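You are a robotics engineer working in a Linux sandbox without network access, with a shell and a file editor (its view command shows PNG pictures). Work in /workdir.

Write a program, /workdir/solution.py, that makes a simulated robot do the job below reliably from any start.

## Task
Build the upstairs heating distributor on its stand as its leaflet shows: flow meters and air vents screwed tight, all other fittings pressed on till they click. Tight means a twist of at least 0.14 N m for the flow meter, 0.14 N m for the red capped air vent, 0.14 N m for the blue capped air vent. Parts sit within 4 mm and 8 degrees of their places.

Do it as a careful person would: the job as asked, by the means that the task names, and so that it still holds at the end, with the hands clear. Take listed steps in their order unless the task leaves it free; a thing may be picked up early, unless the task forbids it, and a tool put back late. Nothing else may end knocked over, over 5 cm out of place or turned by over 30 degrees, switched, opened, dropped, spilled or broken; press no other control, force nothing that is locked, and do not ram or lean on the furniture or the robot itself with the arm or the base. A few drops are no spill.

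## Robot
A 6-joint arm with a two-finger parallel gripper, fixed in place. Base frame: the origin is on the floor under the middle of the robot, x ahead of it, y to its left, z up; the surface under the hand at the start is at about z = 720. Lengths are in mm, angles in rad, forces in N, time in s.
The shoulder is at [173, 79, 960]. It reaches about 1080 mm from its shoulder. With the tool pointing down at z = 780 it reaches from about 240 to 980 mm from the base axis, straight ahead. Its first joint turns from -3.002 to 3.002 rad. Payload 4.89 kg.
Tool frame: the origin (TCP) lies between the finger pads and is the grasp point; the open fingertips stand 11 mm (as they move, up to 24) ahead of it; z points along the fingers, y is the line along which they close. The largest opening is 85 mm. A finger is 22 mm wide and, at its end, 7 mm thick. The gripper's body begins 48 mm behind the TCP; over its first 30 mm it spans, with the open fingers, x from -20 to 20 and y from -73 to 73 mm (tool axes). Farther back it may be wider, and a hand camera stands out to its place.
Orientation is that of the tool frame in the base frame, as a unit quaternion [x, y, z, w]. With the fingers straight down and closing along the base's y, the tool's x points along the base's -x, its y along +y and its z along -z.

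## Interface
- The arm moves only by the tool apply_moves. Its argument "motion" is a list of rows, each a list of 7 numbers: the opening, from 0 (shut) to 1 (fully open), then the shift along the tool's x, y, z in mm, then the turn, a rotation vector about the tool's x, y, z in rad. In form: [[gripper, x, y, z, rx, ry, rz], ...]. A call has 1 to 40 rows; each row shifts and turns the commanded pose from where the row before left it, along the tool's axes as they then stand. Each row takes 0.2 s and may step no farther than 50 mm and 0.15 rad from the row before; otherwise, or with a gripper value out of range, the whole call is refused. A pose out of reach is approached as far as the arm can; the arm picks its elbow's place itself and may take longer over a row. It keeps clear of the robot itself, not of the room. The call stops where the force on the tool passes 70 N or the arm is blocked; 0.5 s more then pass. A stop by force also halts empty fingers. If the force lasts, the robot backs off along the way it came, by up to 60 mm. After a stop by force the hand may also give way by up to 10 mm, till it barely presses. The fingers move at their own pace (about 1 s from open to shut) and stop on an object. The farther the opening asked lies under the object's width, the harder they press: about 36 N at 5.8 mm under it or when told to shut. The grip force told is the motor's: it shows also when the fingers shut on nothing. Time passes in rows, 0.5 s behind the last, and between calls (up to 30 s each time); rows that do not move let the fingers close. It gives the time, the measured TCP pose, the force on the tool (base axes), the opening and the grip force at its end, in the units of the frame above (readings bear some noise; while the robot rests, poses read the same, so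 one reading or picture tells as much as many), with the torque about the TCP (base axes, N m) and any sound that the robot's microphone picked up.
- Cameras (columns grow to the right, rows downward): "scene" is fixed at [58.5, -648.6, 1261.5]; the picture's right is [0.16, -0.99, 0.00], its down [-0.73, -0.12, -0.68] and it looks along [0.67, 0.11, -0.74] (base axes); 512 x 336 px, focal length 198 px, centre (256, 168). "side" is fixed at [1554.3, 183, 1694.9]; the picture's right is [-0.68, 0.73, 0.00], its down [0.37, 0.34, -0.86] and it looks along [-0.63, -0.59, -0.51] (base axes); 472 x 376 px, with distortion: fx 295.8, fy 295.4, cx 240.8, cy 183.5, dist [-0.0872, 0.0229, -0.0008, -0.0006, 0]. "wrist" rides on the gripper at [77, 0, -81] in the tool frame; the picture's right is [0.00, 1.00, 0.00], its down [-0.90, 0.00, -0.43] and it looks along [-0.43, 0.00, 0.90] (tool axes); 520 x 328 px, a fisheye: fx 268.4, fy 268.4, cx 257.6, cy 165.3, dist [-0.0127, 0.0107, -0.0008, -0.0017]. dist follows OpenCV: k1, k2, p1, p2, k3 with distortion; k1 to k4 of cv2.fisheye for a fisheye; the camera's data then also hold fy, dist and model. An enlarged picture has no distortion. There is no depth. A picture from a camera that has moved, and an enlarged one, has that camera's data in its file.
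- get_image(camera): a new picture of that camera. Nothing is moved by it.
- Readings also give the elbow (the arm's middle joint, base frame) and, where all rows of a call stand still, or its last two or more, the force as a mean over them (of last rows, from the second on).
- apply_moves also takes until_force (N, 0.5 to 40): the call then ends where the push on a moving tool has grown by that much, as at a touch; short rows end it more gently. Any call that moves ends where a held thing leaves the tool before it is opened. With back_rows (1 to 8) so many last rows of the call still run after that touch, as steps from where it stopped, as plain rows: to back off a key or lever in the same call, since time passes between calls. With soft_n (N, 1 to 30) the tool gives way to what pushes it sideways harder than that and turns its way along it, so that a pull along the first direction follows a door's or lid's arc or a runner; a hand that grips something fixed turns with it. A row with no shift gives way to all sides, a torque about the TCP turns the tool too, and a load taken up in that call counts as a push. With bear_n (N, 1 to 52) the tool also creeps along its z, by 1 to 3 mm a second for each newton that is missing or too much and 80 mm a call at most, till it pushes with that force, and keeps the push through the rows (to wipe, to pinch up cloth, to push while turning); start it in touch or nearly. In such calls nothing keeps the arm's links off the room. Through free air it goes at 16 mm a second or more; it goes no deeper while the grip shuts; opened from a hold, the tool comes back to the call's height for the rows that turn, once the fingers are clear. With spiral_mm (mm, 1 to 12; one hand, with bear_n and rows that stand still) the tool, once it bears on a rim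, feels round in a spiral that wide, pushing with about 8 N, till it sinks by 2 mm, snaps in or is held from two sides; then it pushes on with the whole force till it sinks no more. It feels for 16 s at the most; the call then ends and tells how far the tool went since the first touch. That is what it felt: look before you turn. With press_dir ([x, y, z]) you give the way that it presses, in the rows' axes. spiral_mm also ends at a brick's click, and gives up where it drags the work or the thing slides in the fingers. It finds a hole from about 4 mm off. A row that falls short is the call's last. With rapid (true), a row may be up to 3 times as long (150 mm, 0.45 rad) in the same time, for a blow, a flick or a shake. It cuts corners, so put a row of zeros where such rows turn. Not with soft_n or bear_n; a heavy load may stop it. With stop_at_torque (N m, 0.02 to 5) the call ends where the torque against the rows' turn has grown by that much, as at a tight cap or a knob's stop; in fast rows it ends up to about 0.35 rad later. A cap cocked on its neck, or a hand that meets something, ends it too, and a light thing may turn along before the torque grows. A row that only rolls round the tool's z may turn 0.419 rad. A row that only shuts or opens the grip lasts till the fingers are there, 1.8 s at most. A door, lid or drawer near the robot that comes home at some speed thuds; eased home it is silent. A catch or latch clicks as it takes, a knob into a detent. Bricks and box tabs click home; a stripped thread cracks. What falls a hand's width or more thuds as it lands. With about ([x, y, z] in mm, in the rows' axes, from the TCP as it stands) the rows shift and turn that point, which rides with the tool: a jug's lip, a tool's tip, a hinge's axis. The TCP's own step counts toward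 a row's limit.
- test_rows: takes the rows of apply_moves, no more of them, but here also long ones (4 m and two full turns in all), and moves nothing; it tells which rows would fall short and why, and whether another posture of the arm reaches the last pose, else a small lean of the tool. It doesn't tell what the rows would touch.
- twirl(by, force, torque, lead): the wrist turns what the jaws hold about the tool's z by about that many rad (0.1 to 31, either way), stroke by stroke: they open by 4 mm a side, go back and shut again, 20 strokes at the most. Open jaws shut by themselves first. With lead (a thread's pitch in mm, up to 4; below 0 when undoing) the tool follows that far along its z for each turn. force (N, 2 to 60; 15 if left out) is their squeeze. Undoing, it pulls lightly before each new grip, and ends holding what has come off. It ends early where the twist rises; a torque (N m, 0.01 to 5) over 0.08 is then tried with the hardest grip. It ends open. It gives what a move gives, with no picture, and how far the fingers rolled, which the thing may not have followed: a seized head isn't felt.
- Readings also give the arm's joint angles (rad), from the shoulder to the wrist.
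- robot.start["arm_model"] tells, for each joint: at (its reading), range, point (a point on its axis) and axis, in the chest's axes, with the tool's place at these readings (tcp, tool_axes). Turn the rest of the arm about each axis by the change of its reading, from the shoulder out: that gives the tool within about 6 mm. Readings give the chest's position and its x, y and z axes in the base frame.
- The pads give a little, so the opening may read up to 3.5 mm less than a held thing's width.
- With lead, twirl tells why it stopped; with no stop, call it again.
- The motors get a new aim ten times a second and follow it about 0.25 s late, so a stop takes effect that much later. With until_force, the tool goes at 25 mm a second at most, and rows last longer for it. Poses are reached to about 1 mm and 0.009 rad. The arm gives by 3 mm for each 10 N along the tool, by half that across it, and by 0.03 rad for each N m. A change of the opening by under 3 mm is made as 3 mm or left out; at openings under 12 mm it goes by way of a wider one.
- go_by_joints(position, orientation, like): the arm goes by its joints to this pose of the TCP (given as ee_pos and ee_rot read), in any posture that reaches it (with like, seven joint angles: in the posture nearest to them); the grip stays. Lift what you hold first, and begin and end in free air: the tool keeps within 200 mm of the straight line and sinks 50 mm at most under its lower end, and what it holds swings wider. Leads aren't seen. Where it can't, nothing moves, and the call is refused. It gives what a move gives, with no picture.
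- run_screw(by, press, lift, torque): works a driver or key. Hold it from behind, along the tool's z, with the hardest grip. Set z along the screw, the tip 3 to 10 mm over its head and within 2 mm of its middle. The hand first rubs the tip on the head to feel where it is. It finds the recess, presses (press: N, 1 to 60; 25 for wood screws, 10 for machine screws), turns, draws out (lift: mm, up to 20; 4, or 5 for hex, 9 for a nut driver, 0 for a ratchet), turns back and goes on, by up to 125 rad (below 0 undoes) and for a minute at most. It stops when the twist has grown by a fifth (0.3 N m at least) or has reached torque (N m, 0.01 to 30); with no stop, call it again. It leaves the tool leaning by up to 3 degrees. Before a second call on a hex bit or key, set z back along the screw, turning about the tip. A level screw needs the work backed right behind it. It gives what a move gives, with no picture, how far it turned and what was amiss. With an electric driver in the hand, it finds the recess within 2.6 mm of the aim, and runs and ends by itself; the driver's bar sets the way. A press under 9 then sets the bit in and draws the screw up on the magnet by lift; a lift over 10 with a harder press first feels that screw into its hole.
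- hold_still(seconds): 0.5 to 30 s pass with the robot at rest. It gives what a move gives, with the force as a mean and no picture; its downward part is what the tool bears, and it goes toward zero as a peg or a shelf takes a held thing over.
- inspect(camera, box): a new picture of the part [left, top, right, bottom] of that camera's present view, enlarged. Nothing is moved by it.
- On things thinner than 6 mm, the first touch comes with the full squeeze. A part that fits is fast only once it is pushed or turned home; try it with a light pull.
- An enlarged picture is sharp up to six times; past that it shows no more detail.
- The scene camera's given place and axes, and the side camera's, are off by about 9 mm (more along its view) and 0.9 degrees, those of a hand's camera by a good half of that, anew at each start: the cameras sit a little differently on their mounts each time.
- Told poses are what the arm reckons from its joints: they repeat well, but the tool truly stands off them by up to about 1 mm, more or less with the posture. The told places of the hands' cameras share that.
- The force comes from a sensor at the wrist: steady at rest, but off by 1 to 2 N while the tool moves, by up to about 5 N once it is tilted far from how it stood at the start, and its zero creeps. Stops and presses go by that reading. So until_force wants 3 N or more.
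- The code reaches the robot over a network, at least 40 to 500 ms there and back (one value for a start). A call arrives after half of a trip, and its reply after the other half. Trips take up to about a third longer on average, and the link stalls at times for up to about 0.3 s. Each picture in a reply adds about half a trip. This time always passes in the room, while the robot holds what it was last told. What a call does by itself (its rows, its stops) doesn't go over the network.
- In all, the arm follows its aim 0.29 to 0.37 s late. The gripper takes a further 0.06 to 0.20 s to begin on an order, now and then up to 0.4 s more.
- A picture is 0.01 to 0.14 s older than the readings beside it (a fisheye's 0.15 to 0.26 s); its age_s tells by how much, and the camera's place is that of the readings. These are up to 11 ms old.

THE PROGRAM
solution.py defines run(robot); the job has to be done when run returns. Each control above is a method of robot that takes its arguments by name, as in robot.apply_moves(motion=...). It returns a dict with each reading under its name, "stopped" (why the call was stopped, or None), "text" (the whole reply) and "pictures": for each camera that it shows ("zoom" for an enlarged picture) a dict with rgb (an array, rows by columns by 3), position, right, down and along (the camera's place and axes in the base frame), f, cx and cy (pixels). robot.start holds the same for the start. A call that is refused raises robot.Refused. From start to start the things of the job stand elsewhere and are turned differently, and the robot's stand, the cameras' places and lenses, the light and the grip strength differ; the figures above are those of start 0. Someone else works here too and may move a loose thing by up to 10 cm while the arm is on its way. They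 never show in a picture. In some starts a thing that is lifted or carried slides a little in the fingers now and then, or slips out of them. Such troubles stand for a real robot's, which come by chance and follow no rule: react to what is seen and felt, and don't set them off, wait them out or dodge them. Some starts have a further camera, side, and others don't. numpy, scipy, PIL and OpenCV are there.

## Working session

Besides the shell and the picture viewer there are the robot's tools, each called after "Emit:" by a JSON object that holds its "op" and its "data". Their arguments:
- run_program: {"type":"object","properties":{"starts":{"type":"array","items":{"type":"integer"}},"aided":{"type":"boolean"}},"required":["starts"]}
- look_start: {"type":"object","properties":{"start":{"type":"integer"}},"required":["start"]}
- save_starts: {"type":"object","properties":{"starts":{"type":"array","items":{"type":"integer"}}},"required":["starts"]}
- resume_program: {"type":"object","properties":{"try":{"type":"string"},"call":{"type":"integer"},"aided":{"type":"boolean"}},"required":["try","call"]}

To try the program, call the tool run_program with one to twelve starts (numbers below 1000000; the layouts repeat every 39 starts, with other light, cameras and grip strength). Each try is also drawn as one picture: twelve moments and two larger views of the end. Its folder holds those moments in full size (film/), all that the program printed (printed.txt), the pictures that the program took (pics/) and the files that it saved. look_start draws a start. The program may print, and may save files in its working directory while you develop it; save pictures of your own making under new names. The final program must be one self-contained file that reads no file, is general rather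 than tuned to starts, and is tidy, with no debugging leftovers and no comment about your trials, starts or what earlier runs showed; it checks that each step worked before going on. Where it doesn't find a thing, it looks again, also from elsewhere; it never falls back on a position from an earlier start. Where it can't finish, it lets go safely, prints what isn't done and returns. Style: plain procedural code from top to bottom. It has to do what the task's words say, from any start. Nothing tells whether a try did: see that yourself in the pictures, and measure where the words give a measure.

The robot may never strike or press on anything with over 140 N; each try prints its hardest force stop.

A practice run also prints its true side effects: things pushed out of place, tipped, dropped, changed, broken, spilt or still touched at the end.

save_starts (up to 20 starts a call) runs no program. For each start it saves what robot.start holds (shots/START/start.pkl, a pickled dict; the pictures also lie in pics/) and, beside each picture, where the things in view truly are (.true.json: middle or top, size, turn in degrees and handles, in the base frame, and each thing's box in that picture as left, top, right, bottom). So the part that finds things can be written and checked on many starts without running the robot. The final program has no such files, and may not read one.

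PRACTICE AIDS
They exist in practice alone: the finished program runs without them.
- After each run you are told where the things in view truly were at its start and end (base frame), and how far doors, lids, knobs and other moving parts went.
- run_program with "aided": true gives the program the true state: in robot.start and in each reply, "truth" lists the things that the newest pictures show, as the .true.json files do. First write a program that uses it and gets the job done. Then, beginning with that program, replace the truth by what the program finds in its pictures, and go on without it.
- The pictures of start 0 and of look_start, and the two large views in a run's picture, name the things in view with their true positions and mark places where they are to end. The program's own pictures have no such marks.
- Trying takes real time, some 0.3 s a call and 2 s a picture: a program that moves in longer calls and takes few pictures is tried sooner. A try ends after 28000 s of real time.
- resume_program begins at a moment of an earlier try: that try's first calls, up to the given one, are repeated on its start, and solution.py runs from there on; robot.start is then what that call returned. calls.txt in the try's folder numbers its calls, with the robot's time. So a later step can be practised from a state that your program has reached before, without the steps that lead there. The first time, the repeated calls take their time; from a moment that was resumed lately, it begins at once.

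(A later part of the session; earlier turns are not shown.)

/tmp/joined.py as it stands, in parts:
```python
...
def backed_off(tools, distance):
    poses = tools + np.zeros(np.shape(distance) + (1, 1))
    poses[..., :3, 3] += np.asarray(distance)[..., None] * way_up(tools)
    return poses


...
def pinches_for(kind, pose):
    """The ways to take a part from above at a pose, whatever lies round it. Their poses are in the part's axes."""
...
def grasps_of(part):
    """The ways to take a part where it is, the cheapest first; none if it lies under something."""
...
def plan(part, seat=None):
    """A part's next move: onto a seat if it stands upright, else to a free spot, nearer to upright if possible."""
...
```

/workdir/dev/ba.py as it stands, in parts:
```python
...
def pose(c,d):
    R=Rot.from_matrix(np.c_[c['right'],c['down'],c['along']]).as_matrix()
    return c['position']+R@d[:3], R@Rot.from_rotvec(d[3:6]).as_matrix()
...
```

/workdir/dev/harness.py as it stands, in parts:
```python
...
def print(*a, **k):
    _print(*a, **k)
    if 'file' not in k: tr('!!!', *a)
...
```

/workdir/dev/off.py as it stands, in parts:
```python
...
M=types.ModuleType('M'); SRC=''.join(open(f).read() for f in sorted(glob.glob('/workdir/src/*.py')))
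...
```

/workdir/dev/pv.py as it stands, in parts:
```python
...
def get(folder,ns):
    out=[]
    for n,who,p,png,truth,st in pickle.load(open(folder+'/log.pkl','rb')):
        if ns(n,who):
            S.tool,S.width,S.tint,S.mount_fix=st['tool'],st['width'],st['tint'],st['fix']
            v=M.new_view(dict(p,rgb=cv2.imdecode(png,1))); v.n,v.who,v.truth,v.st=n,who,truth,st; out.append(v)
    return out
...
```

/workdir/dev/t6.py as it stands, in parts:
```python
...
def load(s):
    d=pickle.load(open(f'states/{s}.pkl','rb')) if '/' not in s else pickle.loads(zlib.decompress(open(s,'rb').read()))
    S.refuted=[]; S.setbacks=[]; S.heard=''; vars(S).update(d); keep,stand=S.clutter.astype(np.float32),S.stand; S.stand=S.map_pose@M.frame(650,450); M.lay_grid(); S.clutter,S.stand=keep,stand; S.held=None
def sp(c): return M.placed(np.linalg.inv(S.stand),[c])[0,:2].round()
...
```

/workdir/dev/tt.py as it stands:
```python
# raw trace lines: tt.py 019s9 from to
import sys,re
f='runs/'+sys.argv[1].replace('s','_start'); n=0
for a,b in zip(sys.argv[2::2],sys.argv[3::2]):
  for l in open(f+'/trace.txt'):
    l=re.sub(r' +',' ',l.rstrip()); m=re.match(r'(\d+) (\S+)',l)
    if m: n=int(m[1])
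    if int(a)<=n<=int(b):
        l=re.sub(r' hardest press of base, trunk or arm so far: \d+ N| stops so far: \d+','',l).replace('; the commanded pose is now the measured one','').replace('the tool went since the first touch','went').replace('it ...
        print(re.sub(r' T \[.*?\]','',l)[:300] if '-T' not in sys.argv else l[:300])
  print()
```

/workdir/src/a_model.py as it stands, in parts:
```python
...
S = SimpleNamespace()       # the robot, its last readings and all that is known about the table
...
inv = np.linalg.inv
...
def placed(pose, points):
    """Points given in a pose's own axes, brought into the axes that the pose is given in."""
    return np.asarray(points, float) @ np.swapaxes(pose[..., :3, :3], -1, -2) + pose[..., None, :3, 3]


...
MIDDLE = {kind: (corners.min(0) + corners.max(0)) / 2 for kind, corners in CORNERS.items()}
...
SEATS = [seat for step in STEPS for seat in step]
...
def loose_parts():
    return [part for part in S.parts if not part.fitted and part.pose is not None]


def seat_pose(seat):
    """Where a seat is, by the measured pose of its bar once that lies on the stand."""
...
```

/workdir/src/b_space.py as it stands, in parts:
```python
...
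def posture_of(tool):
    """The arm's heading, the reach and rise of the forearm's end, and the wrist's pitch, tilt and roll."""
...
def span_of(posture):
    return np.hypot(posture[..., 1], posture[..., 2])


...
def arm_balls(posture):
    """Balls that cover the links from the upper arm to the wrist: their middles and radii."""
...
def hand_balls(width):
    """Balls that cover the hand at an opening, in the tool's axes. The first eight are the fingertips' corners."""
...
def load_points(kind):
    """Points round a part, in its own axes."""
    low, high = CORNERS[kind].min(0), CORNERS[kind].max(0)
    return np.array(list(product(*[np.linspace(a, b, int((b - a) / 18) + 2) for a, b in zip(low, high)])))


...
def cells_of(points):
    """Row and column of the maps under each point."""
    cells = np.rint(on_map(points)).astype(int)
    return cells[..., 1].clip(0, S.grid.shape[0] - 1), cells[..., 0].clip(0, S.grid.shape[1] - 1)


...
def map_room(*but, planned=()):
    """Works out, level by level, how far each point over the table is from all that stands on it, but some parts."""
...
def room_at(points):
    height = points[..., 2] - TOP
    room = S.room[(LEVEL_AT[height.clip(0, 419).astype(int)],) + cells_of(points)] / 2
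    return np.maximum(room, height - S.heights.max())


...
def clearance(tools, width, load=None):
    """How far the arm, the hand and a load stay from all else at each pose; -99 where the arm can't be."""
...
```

View /workdir/runs/023_start2/film.png

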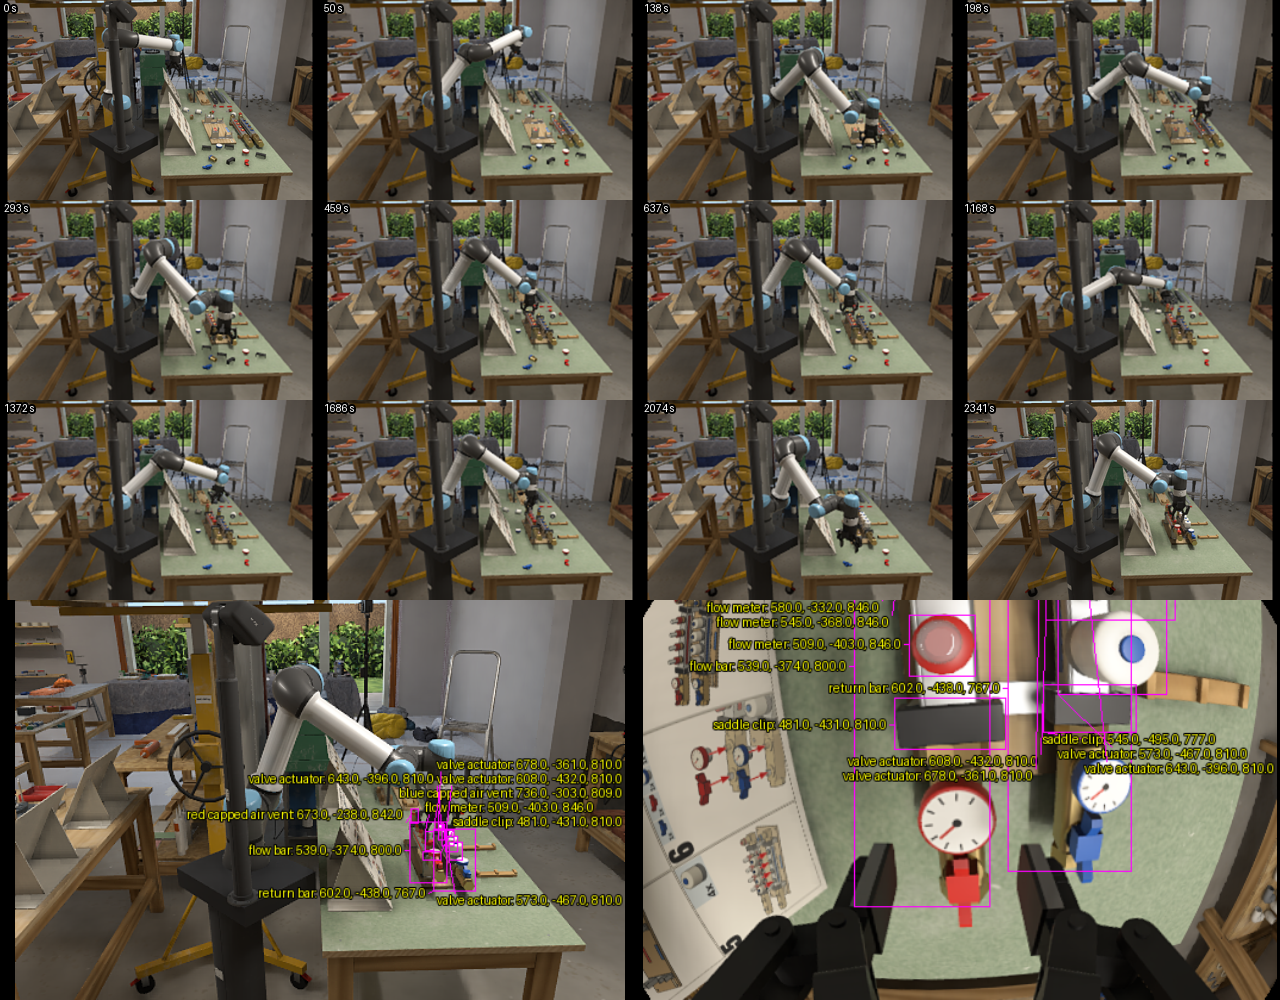

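```bash
cd /workdir && python dev/tt.py 023s2 125 237 | grep -v "travel\|picture" | cut -c1-230
```

```text
125 press_on/let_go/back_off 5 t 351.9 [706.1, -332.3, 839.5] F [-0.2, -0.1, 0.2] w 64.8
=== checkpoint 125 clip cpu 52 wall 348
 recheck True clip:  [-0.9 0.9 -0.5] yaw 82.0 vs -98 tilt 0 vs 0
--- move clip final cost 3.2 w 55 16 swing 0 from [-378. 11.5 11.5] to [-114.1 43.8 78.5]
130 take/sweep 1 t 369.6 [317.5, -640.4, 793.8] F [-0.4, 0.3, 0.6] w 71.2
131 take/lower 9 {uf: 7} t 373.0 [317.9, -640.2, 743.3] F [0.0, -0.3, 0.5] w 71.2
 above -0.8
132 take/grip 1 t 375.3 [317.9, -640.2, 743.6] F [-0.1, -0.2, 0.9] w 54.5
133 take/back_off 5 t 377.3 [317.6, -640.1, 803.1] F [-0.1, 0.5, 0.3] w 54.5
135 press_on/lower 16 {uf: 26} t 384.9 [480.3, -431.7, 819.4] F [-5.3, 3.3, 18.7] w 54.5 heard: snap
 above -2.7
136 press_on/let_go/grip 1 t 387.6 [480.3, -431.7, 819.3] F [-0.3, 0.3, -0.1] w 64.8
137 press_on/let_go/back_off 5 t 389.6 [481.0, -431.1, 870.9] F [-0.1, -0.2, -1.0] w 64.8
=== checkpoint 137 clip cpu 54 wall 374
 recheck True clip:  [-0. -1. -0.5] yaw -146.0 vs -146 tilt 0 vs 0
--- move clip final cost 8.5 w 55 16 swing 15 from [-234.8 122.8 11.5] to [113.9 44.2 78.5]
142 take/sweep 1 t 401.5 [338.6, -462.0, 797.6] F [-0.4, 0.1, 0.4] w 71.2
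143 take/lower 9 {uf: 7} t 404.9 [338.1, -462.2, 747.7] F [0.2, 0.0, -0.1] w 71.2
 above 0.1
144 take/grip 1 t 407.3 [338.1, -462.2, 747.8] F [0.3, -0.1, -0.3] w 54.5
145 take/back_off 5 t 409.5 [337.9, -461.9, 807.3] F [-0.8, 0.9, -0.2] w 54.5
147 press_on/lower 16 {uf: 26} t 417.7 [640.6, -272.0, 826.5] F [-1.7, 2.5, -0.7] w 55.2 STOP
 above 0.2
148 press_on/let_go/grip 1 t 419.2 [640.5, -273.3, 826.8] F [-0.1, 0.7, 0.1] w 65.2
149 press_on/let_go/back_off 5 t 421.2 [640.4, -273.3, 886.8] F [-0.4, -0.3, 0.4] w 65.2
150 press_on/push_home/grip 1 t 423.2 [640.4, -273.5, 887.0] F [-0.4, 0.2, 0.3] w 0.0
151 press_on/push_home/sweep 1 t 424.5 [638.8, -274.6, 865.2] F [0.3, -0.2, 0.2] w 0.0
152 press_on/push_home/lower 20 {uf: 38} t 428.2 [638.1, -277.9, 846.1] F [-1.8, 0.8, 3.3] w 0.0 stopped in row 14: the force on the tool passed its limit at 70 N (the readings are from after the stop)
 above 1.2
153 press_on/push_home/back_off 5 t 430.3 [639.1, -277.1, 904.3] F [0.0, -0.1, 0.9] w 0.0
!!! Setback: the clip did not click.
154 recover/back_off 5 t 432.3 [638.3, -276.4, 963.9] F [0.0, 0.2, -0.4] w 0.0
 recheck True clip:  [0.9 1.4 3.2] yaw -134.0 vs -135 tilt 0 vs 0
--- move clip final cost 5.1 w 55 16 swing 0 from [113.8 45.1 87.8] to [113.9 44.2 78.5]
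159 take/sweep 1 t 444.2 [642.8, -269.9, 870.1] F [0.0, -0.1, 0.8] w 71.2
160 take/lower 9 {uf: 7} t 447.7 [643.2, -270.5, 820.0] F [0.2, -0.1, 0.1] w 71.2
 above -0.4
161 take/grip 1 t 450.0 [642.7, -269.9, 820.1] F [-1.9, 2.0, 0.8] w 54.5
162 take/back_off 5 t 452.0 [642.7, -270.0, 879.8] F [0.9, 0.9, 0.1] w 54.5
164 press_on/lower 16 {uf: 26} t 458.6 [643.9, -271.1, 820.2] F [-2.4, 2.4, 20.9] w 56.8
 above -2.1
165 press_on/let_go/grip 1 t 460.6 [644.6, -271.7, 819.9] F [-0.2, 0.4, 0.3] w 67.7
166 press_on/let_go/back_off 5 t 462.6 [643.5, -270.9, 871.1] F [-0.5, 0.4, -0.4] w 67.7
167 press_on/push_home/grip 1 t 464.7 [643.6, -271.0, 871.1] F [-0.6, -0.3, 0.1] w 0.0
168 press_on/push_home/sweep 1 t 465.9 [643.5, -269.7, 864.9] F [0.4, -0.1, 0.5] w 0.0
169 press_on/push_home/lower 20 {uf: 38} t 470.3 [643.9, -270.1, 850.3] F [-1.4, 1.3, 4.9] w 0.0 STOP
 above 4.6
170 press_on/push_home/back_off 5 t 472.3 [643.0, -269.4, 909.8] F [0.5, 0.5, -0.3] w 0.0
!!! Setback: the clip did not click.
171 recover/back_off 5 t 474.4 [643.0, -269.3, 969.7] F [-0.9, 1.0, 0.6] w 0.0
 recheck True clip:  [ 1.4 -0.9 1. ] yaw -135.0 vs -135 tilt 16 vs 0
--- move clip final cost 6.1 w 55 16 swing 7 from [114.3 43.5 92. ] to [113.9 44.2 78.5]
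176 take/sweep 1 t 485.9 [645.3, -268.8, 873.4] F [0.2, 0.2, -0.4] w 71.2
177 take/lower 9 {uf: 7} t 489.4 [645.5, -269.5, 824.8] F [0.3, -0.2, 0.3] w 71.2
 above 0.3
178 take/grip 1 t 491.0 [645.9, -269.8, 824.5] F [1.9, -1.3, 0.7] w 58.9
179 take/grip 1 t 492.8 [645.5, -269.5, 824.3] F [0.3, -0.4, -0.4] w 71.2
!!! Setback: the fingers did not shut on the clip as they should.
180 recover/back_off 5 t 494.9 [645.7, -269.5, 884.5] F [-0.3, 1.3, 0.2] w 71.2
 recheck True clip:  [-0.1 -2.4 2. ] yaw -135.0 vs -136 tilt 16 vs 0
--- move clip final cost 12.0 w 55 16 swing 0 from [116.4 43.5 91. ] to [113.9 44.2 78.5]
185 take/sweep 1 t 506.8 [646.8, -269.7, 873.2] F [0.4, 0.7, -0.7] w 71.2
186 take/lower 9 {uf: 7} t 510.2 [647.0, -269.8, 823.0] F [1.5, 1.2, -0.1] w 71.2
 above -0.6
187 take/grip 1 t 512.5 [646.0, -268.9, 823.6] F [-4.7, 3.6, 4.0] w 54.5
188 take/back_off 5 t 514.6 [646.6, -269.5, 883.0] F [0.5, -0.1, 0.2] w 54.5
190 press_on/lower 16 {uf: 26} t 520.5 [644.4, -270.6, 819.5] F [-2.4, 1.9, 19.3] w 55.2
 above -3.1
191 press_on/let_go/grip 1 t 522.6 [644.2, -270.4, 819.4] F [0.3, 0.5, 0.8] w 65.2
192 press_on/let_go/back_off 5 t 524.6 [643.9, -270.4, 871.4] F [0.4, 0.3, -0.1] w 65.2
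193 press_on/push_home/grip 1 t 526.9 [644.0, -270.4, 871.2] F [0.3, 0.5, -0.2] w 0.0
194 press_on/push_home/sweep 1 t 528.1 [644.2, -270.3, 865.1] F [0.8, 0.8, 0.2] w 0.0
195 press_on/push_home/lower 20 {uf: 38} t 532.7 [644.5, -271.0, 848.7] F [0.1, 0.3, 4.8] w 0.0 STOP
 above 3.0
196 press_on/push_home/back_off 5 t 534.7 [644.5, -269.8, 908.0] F [0.1, -0.1, 0.3] w 0.0
!!! Setback: the clip did not click.
197 recover/back_off 5 t 536.7 [644.1, -269.4, 968.3] F [0.4, 0.4, 0.4] w 0.0
 recheck True clip:  [-0.8 -4.1 7. ] yaw -135.0 vs -135 tilt 11 vs 0
--- move clip final cost 12.1 w 55 16 swing 7 from [116.1 46.4 86. ] to [113.9 44.2 78.5]
202 take/sweep 1 t 548.6 [645.6, -265.4, 867.6] F [0.7, 0.0, 0.8] w 71.2
203 take/lower 9 {uf: 7} t 552.1 [645.9, -265.7, 818.4] F [0.0, 0.2, 0.7] w 71.2
 above -0.1
204 take/grip 1 t 553.9 [647.4, -266.9, 819.6] F [3.2, -2.4, 1.2] w 58.0
205 take/grip 1 t 555.8 [647.4, -266.9, 819.6] F [-0.2, 0.3, 0.1] w 71.2
!!! Setback: the fingers did not shut on the clip as they should.
206 recover/back_off 5 t 557.8 [645.8, -265.7, 878.4] F [0.7, -0.4, 0.5] w 71.2
 recheck False None
!!! search clip (array([113.2, 43.5, 89.5]), clip:  [-0.8 -0.1 3.5] yaw -135.0 vs 45 tilt 11 vs 0)
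 recheck True clip:  [-1.1 -1.4 2.5] yaw -135.0 vs 45 tilt 11 vs 0
--- move clip final cost 12.2 w 55 16 swing 15 from [114.3 44.2 90.5] to [113.9 44.2 78.5]
221 take/sweep 1 t 600.3 [640.9, -272.7, 872.3] F [0.9, -0.1, 1.5] w 71.2
222 take/lower 9 {uf: 7} t 603.7 [640.9, -272.7, 822.8] F [1.4, -1.0, 0.7] w 71.2
 above 0.0
223 take/grip 1 t 605.4 [640.3, -272.8, 823.8] F [-2.1, 0.9, 3.4] w 57.6
224 take/grip 1 t 606.8 [640.8, -273.6, 822.7] F [0.0, -0.3, 0.7] w 71.2
!!! Setback: the fingers did not shut on the clip as they should.
225 recover/back_off 5 t 608.9 [640.6, -273.2, 882.6] F [0.4, 0.7, 0.2] w 71.2
 recheck True clip:  [-1.5 -1. 2.2] yaw -137.0 vs 39 tilt 0 vs 0
--- move clip final cost 18.0 w 55 16 swing 0 from [115.8 45. 88.8] to [113.9 44.2 78.5]
230 take/sweep 1 t 620.9 [643.3, -268.7, 870.7] F [0.7, 0.0, 0.0] w 71.2
231 take/lower 9 {uf: 7} t 624.3 [643.5, -269.1, 820.7] F [0.5, -1.1, 0.9] w 71.2
 above -0.7
232 take/grip 1 t 626.5 [643.3, -268.9, 820.8] F [-0.5, -0.7, 1.3] w 54.5
233 take/back_off 5 t 628.6 [642.9, -268.7, 880.6] F [0.3, 0.2, -0.4] w 54.5
235 press_on/lower 16 {uf: 26} t 635.2 [642.9, -269.1, 812.5] F [-2.2, 3.0, 6.5] w 54.5 heard: snap
 above -9.6
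236 press_on/let_go/grip 1 t 637.2 [643.0, -268.9, 812.5] F [0.9, 0.7, 0.5] w 64.3
237 press_on/let_go/back_off 5 t 639.3 [643.5, -269.8, 870.5] F [0.7, -0.1, 0.9] w 64.3
=== checkpoint 237 blue vent cpu 72 wall 563
```

```bash
cd /workdir && for s in 0 3 13 23; do echo S$s; python dev/tv.py runs/023_start$s | grep -i -A0 "clip\|rake" | grep -v "^=" | cut -c1-220; done
```

```text
S0
  102 clip final c2.1 w 55 16 sw0 from [-425.1 -92.] to [-114.3 -44.9] ^-0.4 w54.3 heard: snap ^-1.0
  114 clip final c3.4 w 55 16 sw0 from [-309.9 -191.] to [113.7 -45.1] ^-0.3 w54.3 heard: snap STOP ^-0.8
  126 clip final c4.4 w 55 16 sw15 from [-257.2 -83.5] to [-114.2 45.3] ^-0.0 w54.3 heard: snap ^-0.2
  138 clip to spot c16.2 w 20 16 sw30 from [-335.9 216.4] to [-400. -50.] ^-0.1 w20.0 ^-0.1
  150 clip final c3.0 w 55 16 sw0 from [-399.8 -51.7] to [113.7 44.3] ^0.3 w54.3 heard: snap ^-0.2
S3
  45 clip to spot c12.8 w 55 16 sw7 from [-227.1 119.] to [-410. 50.] ^-0.1 w54.2 ^0.2
--
  89 clip final c3.1 w 55 16 sw0 from [-408.4 48.4] to [-114.2 -45.8] ^-0.1 w54.2 heard: snap ^-0.8
  101 clip final c2.1 w 55 16 sw0 from [-350.1 -163.3] to [113.7 -45.1] ^-0.0 w54.2 ^-1.1 ^-2.1
  115 !!! Setback: the clip did not click.
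  118 clip final c5.1 w 55 16 sw0 from [109.7 -43.8] to [113.7 -45.1] ^-0.5 w55.0 heard: snap STOP ^-0.2
  130 clip final c3.2 w 55 16 sw7 from [-441.4 215.6] to [-114.3 45.4] ^0.6 w54.2 heard: snap STOP ^-0.2
  142 clip final c8.7 w 55 16 sw0 from [-38.7 117.1] to [113.7 44.4] ^-0.4 w54.2 heard: snap STOP ^-0.4
S13
  45 clip to spot c16.5 w 20 16 sw22 from [-210.1 6.8] to [-380. 210.] ^-0.0 w20.0 ^0.1
  57 clip to spot c13.8 w 55 16 sw22 from [-234.3 -76.1] to [-410. -60.] ^-0.3 w54.4 ^0.1
--
  204 clip final c2.1 w 55 16 sw0 from [-409.7 -61.] to [-113.7 -45.1] ^-0.6 w54.4 heard: snap STOP ^-0.3
  216 clip final c3.1 w 55 16 sw0 from [-331.9 -79.6] to [114.2 -45.9] ^0.2 w54.4 heard: snap ^-0.8
  228 clip final c2.2 w 55 16 sw0 from [-379.9 211.1] to [-115.2 45.1] ^0.4 w54.4 heard: snap STOP ^-0.2
  240 clip final c9.9 w 55 9 sw15 from [-208.1 116.5] to [112.7 45.8] ^18.3
  244 !!! Setback: a finger met something beside the clip.
  247 clip final c9.8 w 55 16 sw15 from [-208.2 116.4] to [112.7 45.8] ^15.6
  251 !!! Setback: a finger met something beside the clip.
  254 clip final c12.8 w 55 16 sw15 from [-207.7 116.9] to [112.7 45.8] ^15.4
  258 !!! Setback: a finger met something beside the clip.
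  261 clip final c12.9 w 55 9 sw15 from [-208.5 115.4] to [112.7 45.8] ^18.9
  265 !!! Setback: a finger met something beside the clip.
  268 clip final c15.8 w 55 16 sw15 from [-207.8 116.6] to [112.7 45.8] ^14.4
  272 !!! Setback: a finger met something beside the clip.
  275 clip final c15.9 w 55 9 sw15 from [-208.1 115.8] to [112.7 45.8] ^0.5 w54.4 heard: snap ^-0.3
S23
  45 clip to spot c17.0 w 55 16 sw7 from [-201. 61.9] to [330. 230.] ^-0.1 w54.7 ^0.1
--
  143 clip final c2.0 w 55 16 sw0 from [330.4 230.7] to [-114.7 -45.2] ^-0.5 w54.5 heard: snap ^-0.8
  155 clip final c3.6 w 55 16 sw0 from [-375. 42.6] to [113.3 -45.7] ^-0.6 w54.5 ^-2.8 ^-1.9
  169 !!! Setback: the clip did not click.
  172 clip final c6.0 w 55 16 sw0 from [109.1 -44.3] to [113.3 -45.7] ^-0.2 w54.5 heard: snap ^-0.2
  184 clip final c3.1 w 55 16 sw0 from [-376.8 -37.1] to [-113.9 45.3] ^-0.7 w54.5 heard: snap ^-1.8
  196 clip final c6.1 w 55 16 sw0 from [-265.9 -19.6] to [114.1 45.3] ^-0.6 w54.5 heard: snap ^-1.1
```

```bash
cd /workdir && python dev/tt.py 023s3 89 128 | grep -v "travel\|picture" | cut -c1-200; python dev/tt.py 023s23 155 183 | grep -v "travel\|picture" | cut -c1-200; python dev/pv.py 023s3:117,119 023s23:171,173 023s2:155,157,172,174 c=4 s=.6
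```

```text
 recheck True clip:  [-0.1 -0.5 -0.5] yaw -180.0 vs 180 tilt 0 vs 0
--- move clip final cost 3.1 w 55 16 swing 0 from [-408.4 48.4 11.5] to [-114.2 -45.8 46. ]
92 take/sweep 1 t 240.2 [234.7, -672.1, 794.5] F [-0.2, 0.1, 0.0] w 71.0
93 take/lower 9 {uf: 7} t 243.6 [234.8, -672.0, 744.0] F [0.2, 0.0, 0.2] w 71.0
 above -0.1
94 take/grip 1 t 246.0 [234.9, -672.0, 744.1] F [-0.1, 0.5, 0.4] w 54.2
95 take/back_off 5 t 248.0 [235.0, -671.7, 804.4] F [0.2, -0.2, -0.6] w 54.2
97 press_on/lower 16 {uf: 26} t 255.5 [509.6, -529.4, 789.3] F [-3.2, 10.5, 23.1] w 54.2 heard: snap
 above -0.8
98 press_on/let_go/grip 1 t 257.7 [509.6, -529.4, 789.3] F [0.1, 0.4, 0.2] w 64.4
99 press_on/let_go/back_off 5 t 259.7 [509.5, -530.4, 839.8] F [0.1, 0.3, -0.2] w 64.4
=== checkpoint 99 clip cpu 46 wall 291
 recheck True clip:  [ 0.3 1.5 -0.5] yaw -11.0 vs 169 tilt 0 vs 0
--- move clip final cost 2.1 w 55 16 swing 0 from [-350.1 -163.3 11.5] to [113.7 -45.1 46. ]
104 take/sweep 1 t 268.2 [425.4, -780.8, 792.9] F [-0.1, 0.3, 0.6] w 71.4
105 take/lower 9 {uf: 7} t 271.6 [425.3, -780.6, 744.1] F [0.0, 0.3, -0.1] w 71.4
 above -0.0
106 take/grip 1 t 274.0 [425.3, -780.6, 744.3] F [0.0, 0.3, 0.1] w 54.2
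107 take/back_off 5 t 276.0 [425.3, -780.4, 804.3] F [0.6, 0.1, -0.3] w 54.2
109 press_on/lower 16 {uf: 26} t 284.2 [670.2, -369.3, 789.2] F [0.0, 0.6, 1.3] w 54.2 STOP
 above -1.1
110 press_on/let_go/grip 1 t 285.8 [670.1, -369.4, 788.2] F [0.0, 0.1, 0.4] w 64.4
111 press_on/let_go/back_off 5 t 287.7 [670.0, -369.2, 848.6] F [-0.3, -0.1, -0.1] w 64.4
112 press_on/push_home/grip 1 t 289.7 [670.1, -369.3, 848.6] F [-0.2, -0.2, -0.5] w 0.0
113 press_on/push_home/sweep 1 t 290.9 [669.5, -370.1, 833.0] F [0.1, 0.1, 0.6] w 0.0
114 press_on/push_home/lower 20 {uf: 38} t 295.9 [669.8, -369.4, 811.1] F [-7.0, 6.1, 34.0] w 0.0
 above -2.1
115 press_on/push_home/back_off 5 t 297.9 [669.9, -369.5, 855.0] F [0.2, 0.1, -0.1] w 0.0
!!! Setback: the clip did not click.
116 recover/back_off 5 t 300.0 [669.6, -369.3, 915.2] F [-0.2, 0.0, -0.4] w 0.0
 recheck True clip:  [ 3.5 1.6 -3.2] yaw 45.0 vs -135 tilt 0 vs 0
--- move clip final cost 5.1 w 55 16 swing 0 from [109.7 -43.8 59.2] to [113.7 -45.1 46. ]
121 take/sweep 1 t 312.1 [666.1, -371.2, 841.1] F [0.1, 0.4, 0.2] w 71.0
122 take/lower 9 {uf: 7} t 315.5 [666.0, -371.6, 791.4] F [0.1, -0.2, 0.3] w 71.0
 above -0.5
123 take/grip 1 t 317.9 [666.1, -371.8, 791.7] F [2.4, -2.5, 0.3] w 55.0
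124 take/back_off 5 t 319.9 [666.0, -371.0, 850.9] F [0.0, 0.2, -0.4] w 55.0
126 press_on/lower 16 {uf: 26} t 325.4 [669.1, -370.1, 789.7] F [-0.1, 0.1, 1.0] w 54.2 heard: snap STOP
 above -0.2
127 press_on/let_go/grip 1 t 327.0 [669.6, -369.4, 789.9] F [-0.2, 0.2, 0.2] w 64.4
128 press_on/let_go/back_off 5 t 329.0 [669.5, -369.5, 849.9] F [0.4, 0.5, -0.7] w 64.4
=== checkpoint 128 clip cpu 49 wall 344

 recheck True clip:  [ 0. -2. -0.5] yaw 50.0 vs -130 tilt 0 vs 0
--- move clip final cost 3.6 w 55 16 swing 0 from [-375. 42.6 11.5] to [113.3 -45.7 46. ]
158 take/sweep 1 t 410.1 [370.3, -545.4, 793.5] F [0.3, 0.4, 0.5] w 71.3
159 take/lower 9 {uf: 7} t 413.4 [370.0, -545.8, 743.5] F [0.5, 0.6, 0.0] w 71.3
 above -0.6
160 take/grip 1 t 415.8 [370.0, -545.8, 743.6] F [0.1, 0.3, 0.1] w 54.5
161 take/back_off 5 t 417.8 [369.9, -545.5, 803.5] F [0.6, 0.4, -0.7] w 54.5
163 press_on/lower 16 {uf: 26} t 427.0 [776.9, -263.6, 786.8] F [-3.8, 2.8, 19.5] w 54.5
 above -2.8
164 press_on/let_go/grip 1 t 430.1 [777.7, -262.5, 787.2] F [0.3, 0.3, -0.1] w 64.8
165 press_on/let_go/back_off 5 t 432.0 [777.5, -262.5, 837.8] F [0.2, 0.0, -0.4] w 64.8
166 press_on/push_home/grip 1 t 434.2 [777.6, -262.5, 837.7] F [0.2, 0.3, -0.3] w 0.0
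167 press_on/push_home/sweep 1 t 435.4 [777.8, -262.4, 832.8] F [0.3, 0.3, 0.1] w 0.0
168 press_on/push_home/lower 20 {uf: 38} t 440.4 [778.0, -263.3, 811.3] F [-7.5, 4.8, 32.0] w 0.0
 above -1.9
169 press_on/push_home/back_off 5 t 442.4 [777.2, -263.3, 855.4] F [0.6, 0.6, -1.0] w 0.0
!!! Setback: the clip did not click.
170 recover/back_off 5 t 444.3 [777.3, -263.3, 915.3] F [0.4, 0.6, -1.0] w 0.0
 recheck True clip:  [ 1.3 1.2 -1.2] yaw 45.0 vs -135 tilt 0 vs 0
--- move clip final cost 6.0 w 55 16 swing 0 from [109.1 -44.3 57.2] to [113.3 -45.7 46. ]
175 take/sweep 1 t 456.7 [773.5, -265.0, 838.8] F [0.2, 0.5, 0.4] w 70.8
176 take/lower 9 {uf: 7} t 460.0 [773.6, -264.7, 789.7] F [0.0, 0.4, 0.2] w 70.8
 above -0.2
177 take/grip 1 t 461.8 [773.8, -264.9, 790.1] F [1.2, -1.1, 0.7] w 54.5
178 take/back_off 5 t 463.7 [773.6, -264.7, 850.0] F [0.0, 0.6, -0.9] w 54.5
180 press_on/lower 16 {uf: 26} t 469.6 [777.0, -262.6, 790.1] F [-8.4, 2.9, 22.2] w 54.5 heard: snap
 above -0.2
181 press_on/let_go/grip 1 t 471.8 [777.0, -262.6, 790.1] F [0.4, 0.3, 0.0] w 64.3
182 press_on/let_go/back_off 5 t 473.7 [777.9, -262.9, 839.0] F [0.1, 0.3, -0.6] w 64.3
=== checkpoint 182 clip cpu 59 wall 448
Traceback (most recent call last):
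  File "/workdir/dev/pv.py", line 26, in <module>
    montage(ims,int(o.get('c',3)),'view/a.png',float(o.get('s',1)))
    ~~~~~~~^^^^^^^^^^^^^^^^^^^^^^^^^^^^^^^^^^^^^^^^^^^^^^^^^^^^^^^^
  File "/workdir/dev/off.py", line 16, in montage
    h=max(i.shape[0] for i in ims); w=max(i.shape[1] for i in ims); ims=[np.pad(i,((0,h-i.shape[0]),(0,w-i.shape[1]),(0,0))) for i in ims]
ValueError: max() iterable argument is empty
```

```bash
cd /workdir && grep picture runs/023_start2/trace.txt | awk '$1>150 && $1<230 {printf $1" "}'; python dev/pv.py 023s2:156,158,173,175,182,184,199,201 c=4 s=.62
```

```text
156 158 173 175 182 184 199 201 208 210 212 214 216 218 220 227 229 
```

View /workdir/view/a.png

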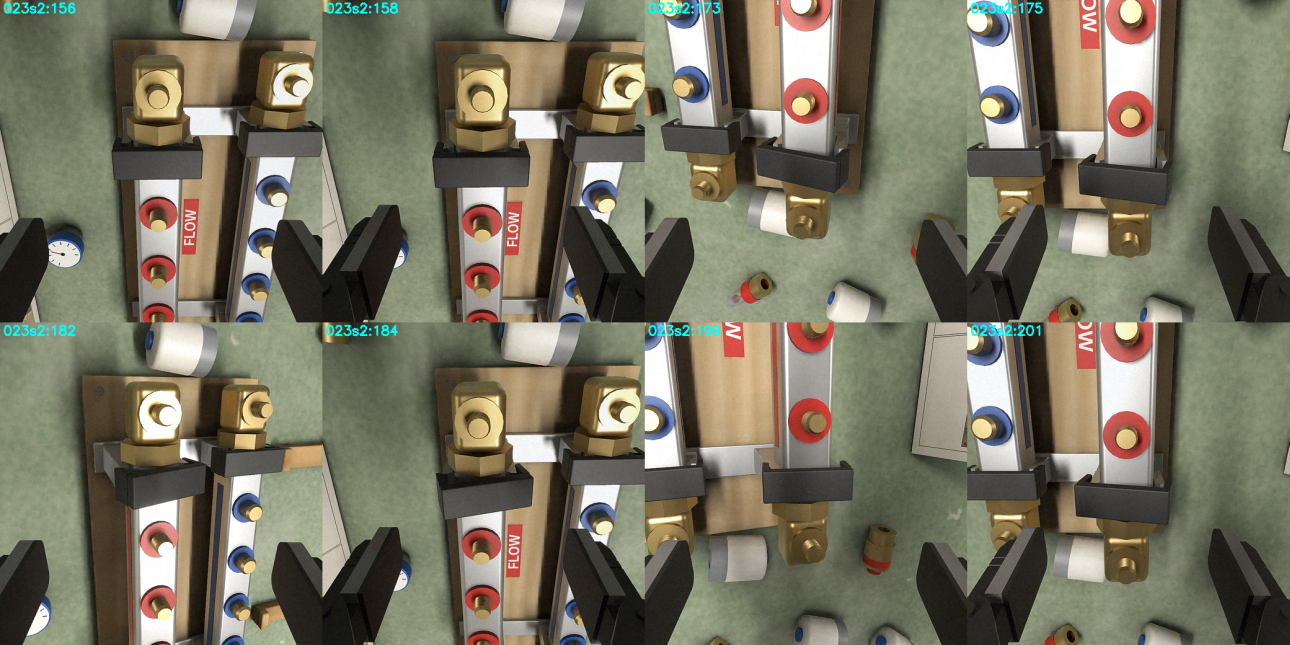

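```bash
cd /workdir && cat dev/t6.py | head -60; ls runs/023_start20 runs/023_start13 | head -60; python dev/tt.py 023s13 238 286 | cut -c1-200 | head -30;  python dev/pv.py 023s13:240,242,249,277 c=4 s=.62
```

```text
# offline planning test on saved survey states: t6.py N...
import sys; sys.path.insert(0,'dev')
from off import *
import zlib
cv2.setNumThreads(1)
def load(s):
    d=pickle.load(open(f'states/{s}.pkl','rb')) if '/' not in s else pickle.loads(zlib.decompress(open(s,'rb').read()))
    S.refuted=[]; S.setbacks=[]; S.heard=''; vars(S).update(d); keep,stand=S.clutter.astype(np.float32),S.stand; S.stand=S.map_pose@M.frame(650,450); M.lay_grid(); S.clutter,S.stand=keep,stand; S.held=None
def sp(c): return M.placed(np.linalg.inv(S.stand),[c])[0,:2].round()
class Fake:
    t=0
    def apply_moves(s,motion,**kw):
        T=S.aim.copy()
        for r in motion:
            assert np.linalg.norm(r[1:4])<50 and np.linalg.norm(r[4:])<.15,r
            D=np.eye(4); D[:3,3]=r[1:4]; D[:3,:3]=Rot.from_rotvec(r[4:]).as_matrix(); T=T@D
        s.t+=.2*len(motion)+.7
        return dict(ee_pos=T[:3,3],ee_rot=Rot.from_matrix(T[:3,:3]).as_quat(),width=S.opening+(8 if S.held else 0),stopped=None,text='')
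def do(m):
    p,g=m.part,m.grasp; txt=f" {p.kind[:5]}{'>' if not m.final else '='}{m.cost:.0f}"+('' if m.final or m.goal[2,2]>.9 else 'L')
    try:
        M.look_at(M.middle(p),300 if 'bar' in p.kind else 200,100,p.pose@g.pose); S.opening=g.width+g.spare
        M.travel(M.backed_off(p.pose@g.pose,M.STANDOFF)); S.held,S.hold=p,np.linalg.inv(g.pose); S.width=g.width; S.opening=g.width-8
        M.travel(M.backed_off(m.goal@g.pose,45 if 'bar' in p.kind else 30))
    except RuntimeError as e: txt+=' !!'+str(e)
    if m.final and M.family(p.kind) in M.SCREWED:
        M.map_room(p); c=M.clearance(m.goal@g.pose@M.frame(yaw=M.ALL_ROUND),g.width+14); c=c[c>-90].min()
        if c<-1.5: txt+=f'(twirl {c:.0f})'
    if 'bar' in p.kind:
        q=M.placed(np.linalg.inv(p.pose),S.grid); S.clutter[(abs(q[...,1])<32)&(q[...,0]>-260)&(q[...,0]<195)&(abs(abs(q[...,0])-102)>14)&(S.clutter<70)]=0
    S.held=None; p.pose=m.goal; p.fitted=m.final; S.aim=S.tool=M.backed_off(m.goal@g.pose,M.STANDOFF)
    return txt
def dry():
    S.robot=Fake(); S.opening=85; M.picture=lambda half: None; M.bare_table=lambda v,g: np.zeros(g.shape[:2],bool); out=''; n=0; t=time.time()
    for step in M.STEPS:
        for p in M.loose_parts():
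            if M.hemmed_in(p):
                m=M.plan(p); out+=' RESCUE'+(do(m) if m else f' {p.kind} {sp(M.middle(p))} NO PLAN'); n+=1
        for seat in step:
            kind=seat[0]; txt=''; worst=0
            for k in range(5):
                loose=[p for p in M.loose_parts() if p.kind==kind]; moves=[M.plan(p,M.seat_pose(seat)) for p in loose]
                if not any(moves):
                    p=[p for p in S.parts if p.kind==kind and not p.fitted][0]; worst=99
                    txt+=f' {kind} NO PLAN '+str(None if p.pose is None else (sp(M.middle(p)),np.linalg.norm((M.middle(p)-M.SHOULDER)[:2]).round())); p.pose=M.seat_pose(seat); p.fitted=True; break
                m=min(filter(None,moves),key=lambda m:m.cost); txt+=do(m); n+=1; worst=max(worst,m.cost-(0 if m.final else 10 if m.goal[2,2]>.9 else 28))
                if m.final: break
            if worst>18 or k>2 or '!' in txt or '(' in txt or '-v' in sys.argv: out+=' |'+txt
    print(n,'moves; travel %.0f cpu %.0f'%(S.robot.t,time.time()-t),out,flush=True)
if __name__=='__main__':
    for s in sys.argv[1:]:
        if s[0]!='-': load(s); print(s,end=': '); dry()
runs/023_start13:
calls.txt
film
film.png
log.pkl
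pics
printed.txt
solution.py
state_0067.bin
state_0083.bin
state_0099.bin
state_0115.bin
state_0129.bin
state_0157.bin
state_0161.bin
state_0175.bin
state_0198.bin
state_0202.bin
state_0214.bin
state_0226.bin
state_0238.bin
state_0285.bin
state_0311.bin
state_0349.bin
state_0375.bin
state_0401.bin
state_0439.bin
state_0477.bin
state_0502.bin
state_0527.bin
state_0553.bin
state_0578.bin
state_0620.bin
state_0646.bin
state_0660.bin
trace.txt

runs/023_start20:
calls.txt
film
film.png
log.pkl
pics
printed.txt
solution.py
state_0067.bin
state_0083.bin
trace.txt
238 press_on/let_go/back_off 5 t 576.0 [551.1, -360.8, 882.1] F [0.4, -0.3, -0.1] w 64.4
=== checkpoint 238 clip cpu 92 wall 567
239 recheck/look_at/travel 20 t 581.7 [432.3, -357.9, 829.5] F [0.6, -0.7, 0.1] w 85.1
240 recheck/look_at/picture picture
 recheck True clip:  [ 0.7 -1.5 -0.5] yaw -166.0 vs -165 tilt 0 vs 0
--- move clip final cost 9.9 w 55 9 swing 15 from [-208.1 116.5 11.5] to [112.7 45.8 78.5]
241 take/travel 4 t 584.5 [431.8, -377.2, 807.5] F [-0.3, 1.2, 0.1] w 64.4
242 take/picture picture
243 take/sweep 1 t 586.1 [431.8, -377.5, 797.2] F [0.1, 0.8, 0.9] w 64.4
244 take/lower 9 {uf: 7} t 588.4 [432.0, -376.8, 765.9] F [0.2, 0.5, 0.5] w 64.4 STOP
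 above 18.3
!!! Setback: a finger met something beside the clip.
245 recover/back_off 5 t 590.2 [431.9, -377.0, 826.5] F [0.1, 0.7, 0.1] w 64.4
246 recheck/look_at/travel 28 t 597.0 [401.2, -415.5, 817.2] F [-0.9, 2.1, 0.7] w 85.1
247 recheck/look_at/picture picture
 recheck True clip:  [ 0.7 -1.4 -0.5] yaw -166.0 vs -166 tilt 0 vs 0
--- move clip final cost 9.8 w 55 16 swing 15 from [-208.2 116.4 11.5] to [112.7 45.8 78.5]
248 take/travel 7 t 600.8 [430.6, -376.6, 811.8] F [-0.2, 0.8, 0.1] w 71.3
249 take/picture picture
250 take/sweep 1 t 602.4 [431.3, -377.6, 801.4] F [-0.7, 1.7, 0.8] w 71.3
251 take/lower 9 {uf: 7} t 604.9 [430.7, -377.2, 767.1] F [-1.1, 1.6, 0.5] w 71.3 STOP
 above 15.6
!!! Setback: a finger met something beside the clip.
252 recover/back_off 5 t 606.6 [431.9, -376.8, 828.0] F [0.2, 1.0, 0.2] w 71.3
253 recheck/look_at/travel 22 t 612.3 [431.1, -359.4, 829.7] F [0.0, -0.5, -0.2] w 85.1
254 recheck/look_at/picture picture
 recheck True clip:  [ 0.7 -2.1 -0.5] yaw -166.0 vs -166 tilt 0 vs 0
--- move clip final cost 12.8 w 55 16 swing 15 from [-207.7 116.9 11.5] to [112.7 45.8 78.5]
255 take/travel 4 t 615.0 [431.7, -376.3, 812.8] F [-0.1, 1.5, 0.3] w 71.3
256 take/picture picture
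```

View /workdir/view/a.png

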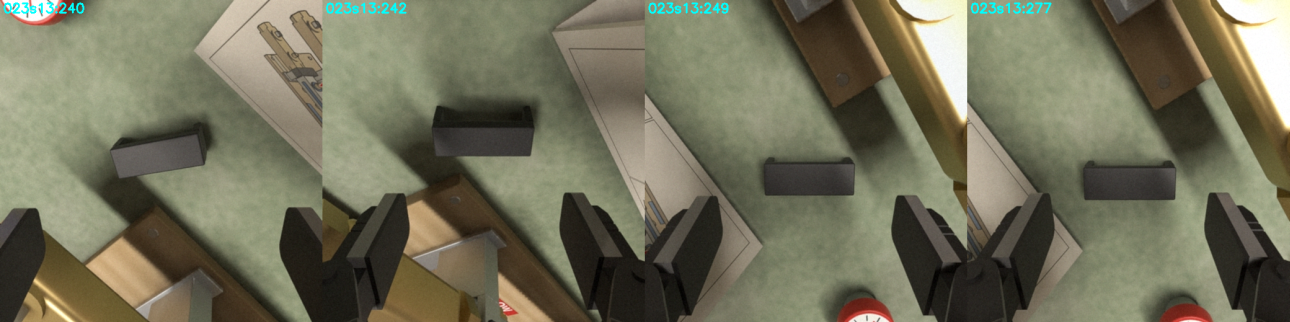

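```bash
cd /workdir && cat > /tmp/a.py <<'E'
import sys; sys.path.insert(0,'dev')
from t6 import *
import pv
load('runs/023_start13/state_0238.bin')
clip=[p for p in M.loose_parts() if p.kind=='clip'][0]; M.map_room(clip)
vs=pv.get('runs/023_start13',lambda n,w:n in (242,249,256,263,270,277))
load('runs/023_start13/state_0238.bin'); clip=[p for p in M.loose_parts() if p.kind=='clip'][0]; M.map_room(clip)
for v,h in zip(vs,(18.3,15.6,15.4,18.9,14.4,0.5)):
    T=M.backed_off(v.tool,-60+h); b=M.hand_balls(v.width); P=M.placed(T,b[:,:3]); g=M.room_at(P)-b[:,3]
    i=np.argsort(g)[:3]; print(v.n,v.width,[(b[k].round(),g[k].round(1),M.placed(np.linalg.inv(S.stand),[P[k]])[0].round()) for k in i])
    l,r=M.arm_balls(M.posture_of(T)); g=M.room_at(l)-r; k=g.argmin(); print('   arm',k,g[k],M.placed(np.linalg.inv(S.stand),[l[k]])[0].round(), (np.linalg.inv(S.stand)@T)[:3].round(2).tolist())
load('runs/023_start20/state_0083.bin')
bar=S.parts[1]; M.map_room(bar); gs=M.grasps_of(bar); print(len(gs),[(round(g.cost,1),round(g.swing/M.DEG)) for g in gs[:8]])
m=M.plan(bar,M.seat_pose(M.SEATS[1])); print(m and m.cost)
vs=pv.get('runs/023_start20',lambda n,w:n in (85,88))
for v in vs:
    print([(k,(np.linalg.inv(S.stand)@p)[:3].round(3).tolist()) for k,p,f in v.st['parts'][:2]])
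E
python /tmp/a.py; python dev/tt.py 023s20 83 91 | cut -c1-200
```

```text
242 64.4 [(array([ -5., -54., -31.,  10.]), np.float64(2.5), array([-242.,   73.,   77.])), (array([ -4., -53., -58.,  16.]), np.float64(3.0), array([-248.,   77.,  103.])), (array([  4., -53., -58.,  16.]), np.float64(8.0), array([-255.,   81.,  101.]))]
   arm 30 13.5 [-273.  260.  276.] [[-0.83, 0.5, 0.22, -211.81], [0.49, 0.86, -0.13, 117.75], [-0.26, 0.0, -0.97, 45.8]]
249 71.3 [(array([  5.,  58., -33.,  10.]), np.float64(2.5), array([-245.,   71.,   81.])), (array([  4.,  54., -58.,  16.]), np.float64(5.0), array([-249.,   78.,  104.])), (array([ -5.,  58., -33.,  10.]), np.float64(9.5), array([-253.,   76.,   78.]))]
   arm 30 10.5 [-274.  262.  277.] [[0.83, -0.51, 0.22, -212.26], [-0.49, -0.86, -0.13, 118.98], [0.26, 0.0, -0.97, 47.4]]
256 71.3 [(array([ -5., -58., -33.,  10.]), np.float64(0.0), array([-244.,   71.,   81.])), (array([ -4., -54., -58.,  16.]), np.float64(5.0), array([-249.,   78.,  105.])), (array([  5., -58., -33.,  10.]), np.float64(7.5), array([-252.,   76.,   79.]))]
   arm 30 10.5 [-273.  262.  278.] [[-0.83, 0.52, 0.22, -211.22], [0.5, 0.86, -0.13, 118.51], [-0.26, 0.0, -0.97, 48.2]]
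263 64.4 [(array([  5.,  54., -31.,  10.]), np.float64(2.5), array([-242.,   72.,   79.])), (array([  4.,  53., -58.,  16.]), np.float64(5.0), array([-249.,   77.,  105.])), (array([ -4.,  53., -58.,  16.]), np.float64(8.0), array([-255.,   81.,  102.]))]
   arm 30 14.0 [-273.  260.  277.] [[0.83, -0.51, 0.22, -211.69], [-0.5, -0.86, -0.13, 116.73], [0.26, 0.0, -0.97, 47.5]]
270 71.3 [(array([ -5., -58., -33.,  10.]), np.float64(2.5), array([-244.,   71.,   80.])), (array([ -4., -54., -58.,  16.]), np.float64(3.5), array([-249.,   78.,  104.])), (array([  5., -58., -33.,  10.]), np.float64(9.5), array([-253.,   76.,   77.]))]
   arm 30 16.5 [-274.  262.  276.] [[-0.83, 0.51, 0.23, -212.04], [0.49, 0.86, -0.13, 119.22], [-0.26, 0.0, -0.97, 46.6]]
277 64.4 [(array([  4.,  53., -58.,  16.]), np.float64(2.0), array([-248.,   77.,   86.])), (array([  5.,  54., -31.,  10.]), np.float64(2.5), array([-242.,   72.,   60.])), (array([ -4.,  53., -58.,  16.]), np.float64(7.0), array([-255.,   81.,   84.]))]
   arm 30 9.5 [-273.  260.  258.] [[0.83, -0.51, 0.22, -211.55], [-0.49, -0.86, -0.13, 116.87], [0.26, 0.0, -0.97, 28.6]]
0 []
None
[('flow bar', [[1.0, -0.001, 0.0, 0.187], [0.001, 1.0, 0.0, 44.875], [0.0, 0.0, 1.0, 62.0]]), ('return bar', [[1.0, -0.003, 0.0, 0.554], [0.003, 1.0, 0.0, -214.468], [0.0, 0.0, 1.0, 10.25]])]
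[('flow bar', [[1.0, -0.001, 0.0, 0.187], [0.001, 1.0, 0.0, 44.875], [0.0, 0.0, 1.0, 62.0]]), ('return bar', [[1.0, -0.003, 0.0, 0.555], [0.003, 1.0, 0.0, -214.968], [0.0, 0.0, 1.0, 10.25]])]
83 measure_bar/look_at/picture picture
 bar True [ 0.2 44.9 62. ] flow bar:  [ 0.8 -0.3 -3.5] yaw 45.0 vs 45 tilt 0 vs 0
=== checkpoint 83 return bar cpu 39 wall 212
84 recheck/look_at/travel 6 t 191.9 [785.4, -522.8, 898.5] F [-0.3, 0.5, 0.3] w 85.1
85 recheck/look_at/picture picture
 recheck True return bar:  [ 0.3 0.8 -1.8] yaw 45.0 vs 45 tilt 0 vs 0
!!! Setback: the fingers find no way to the return bar.
86 recover/back_off 5 t 194.5 [775.5, -526.0, 957.5] F [0.4, 0.3, -0.4] w 85.1
87 recheck/look_at/travel 3 t 196.1 [772.5, -526.0, 895.8] F [1.1, 0.6, -0.6] w 85.1
88 recheck/look_at/picture picture
 recheck True return bar:  [-0.1 0.6 -1.8] yaw 45.0 vs 45 tilt 0 vs 0
!!! Setback: the fingers find no way to the return bar.
89 recover/back_off 5 t 198.7 [753.5, -525.8, 951.5] F [0.7, 0.2, -0.8] w 85.1
90 recheck/look_at/travel 3 t 200.2 [750.6, -542.8, 885.7] F [2.1, -0.1, -0.9] w 85.1
91 recheck/look_at/picture picture
 recheck True return bar:  [-0.3 0.3 -1.8] yaw 45.0 vs 45 tilt 0 vs 0
!!! Setback: the fingers find no way to the return bar.
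```

```bash
cd /workdir && cat > /tmp/a.py <<'E'
import sys; sys.path.insert(0,'dev')
from t6 import *
load('runs/023_start20/state_0083.bin')
part=bar=S.parts[1]; M.map_room(bar)
points = M.placed(part.pose, (M.load_points(part.kind) + M.MIDDLE[part.kind] / 4) / 1.25)
h=S.heights[M.cells_of(points)]; print(h.max(), points[:,2].max()-720, sp(points[h.argmax()]))
gs=M.pinches_for(part.kind,part.pose); T=part.pose@np.array([g.pose for g in gs])
print(M.clearance(T,32).round(), M.span_of(M.posture_of(T)).round())
im=cv2.applyColorMap(np.clip(S.clutter*2,0,255).astype(np.uint8),cv2.COLORMAP_JET)[::-1]; cv2.imwrite('view/a.png',cv2.resize(im,None,fx=2,fy=2,interpolation=0))
E
python /tmp/a.py
```

```text
25.0 51.35000000000002 [-200. -229.]
[-99. -99. -99. -99. -99. -99. -99. -99. -34. -38. -99. -99. -26. -26. -99. -99. -16. -16. -99. -99. -16. -16. -99. -99. -28. -28. -99. -99. -28. -24. -99. -99. -38. -47. -38. -47. -99. -99. -28.
 -24. -99. -99. -28. -28. -99. -99. -16. -16. -99. -99. -16. -16. -99. -99. -26. -26. -99. -99. -34. -38. -99. -99. -58. -58. -99. -99. -99. -99.] [817. 816. 875. 873. 810. 809. 864. 862. 805. 805. 854. 853. 803. 802. 845. 844. 801. 801. 837. 836. 802. 802. 829. 828. 804. 803. 822. 821. 806. 806. 816. 815. 811. 810. 811. 810. 816. 815. 806.
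 806. 822. 821. 804. 803. 829. 828. 802. 802. 837. 836. 801. 801. 845. 844. 803. 802. 854. 853. 805. 805. 864. 862. 810. 809. 875. 873. 817. 816.]
```

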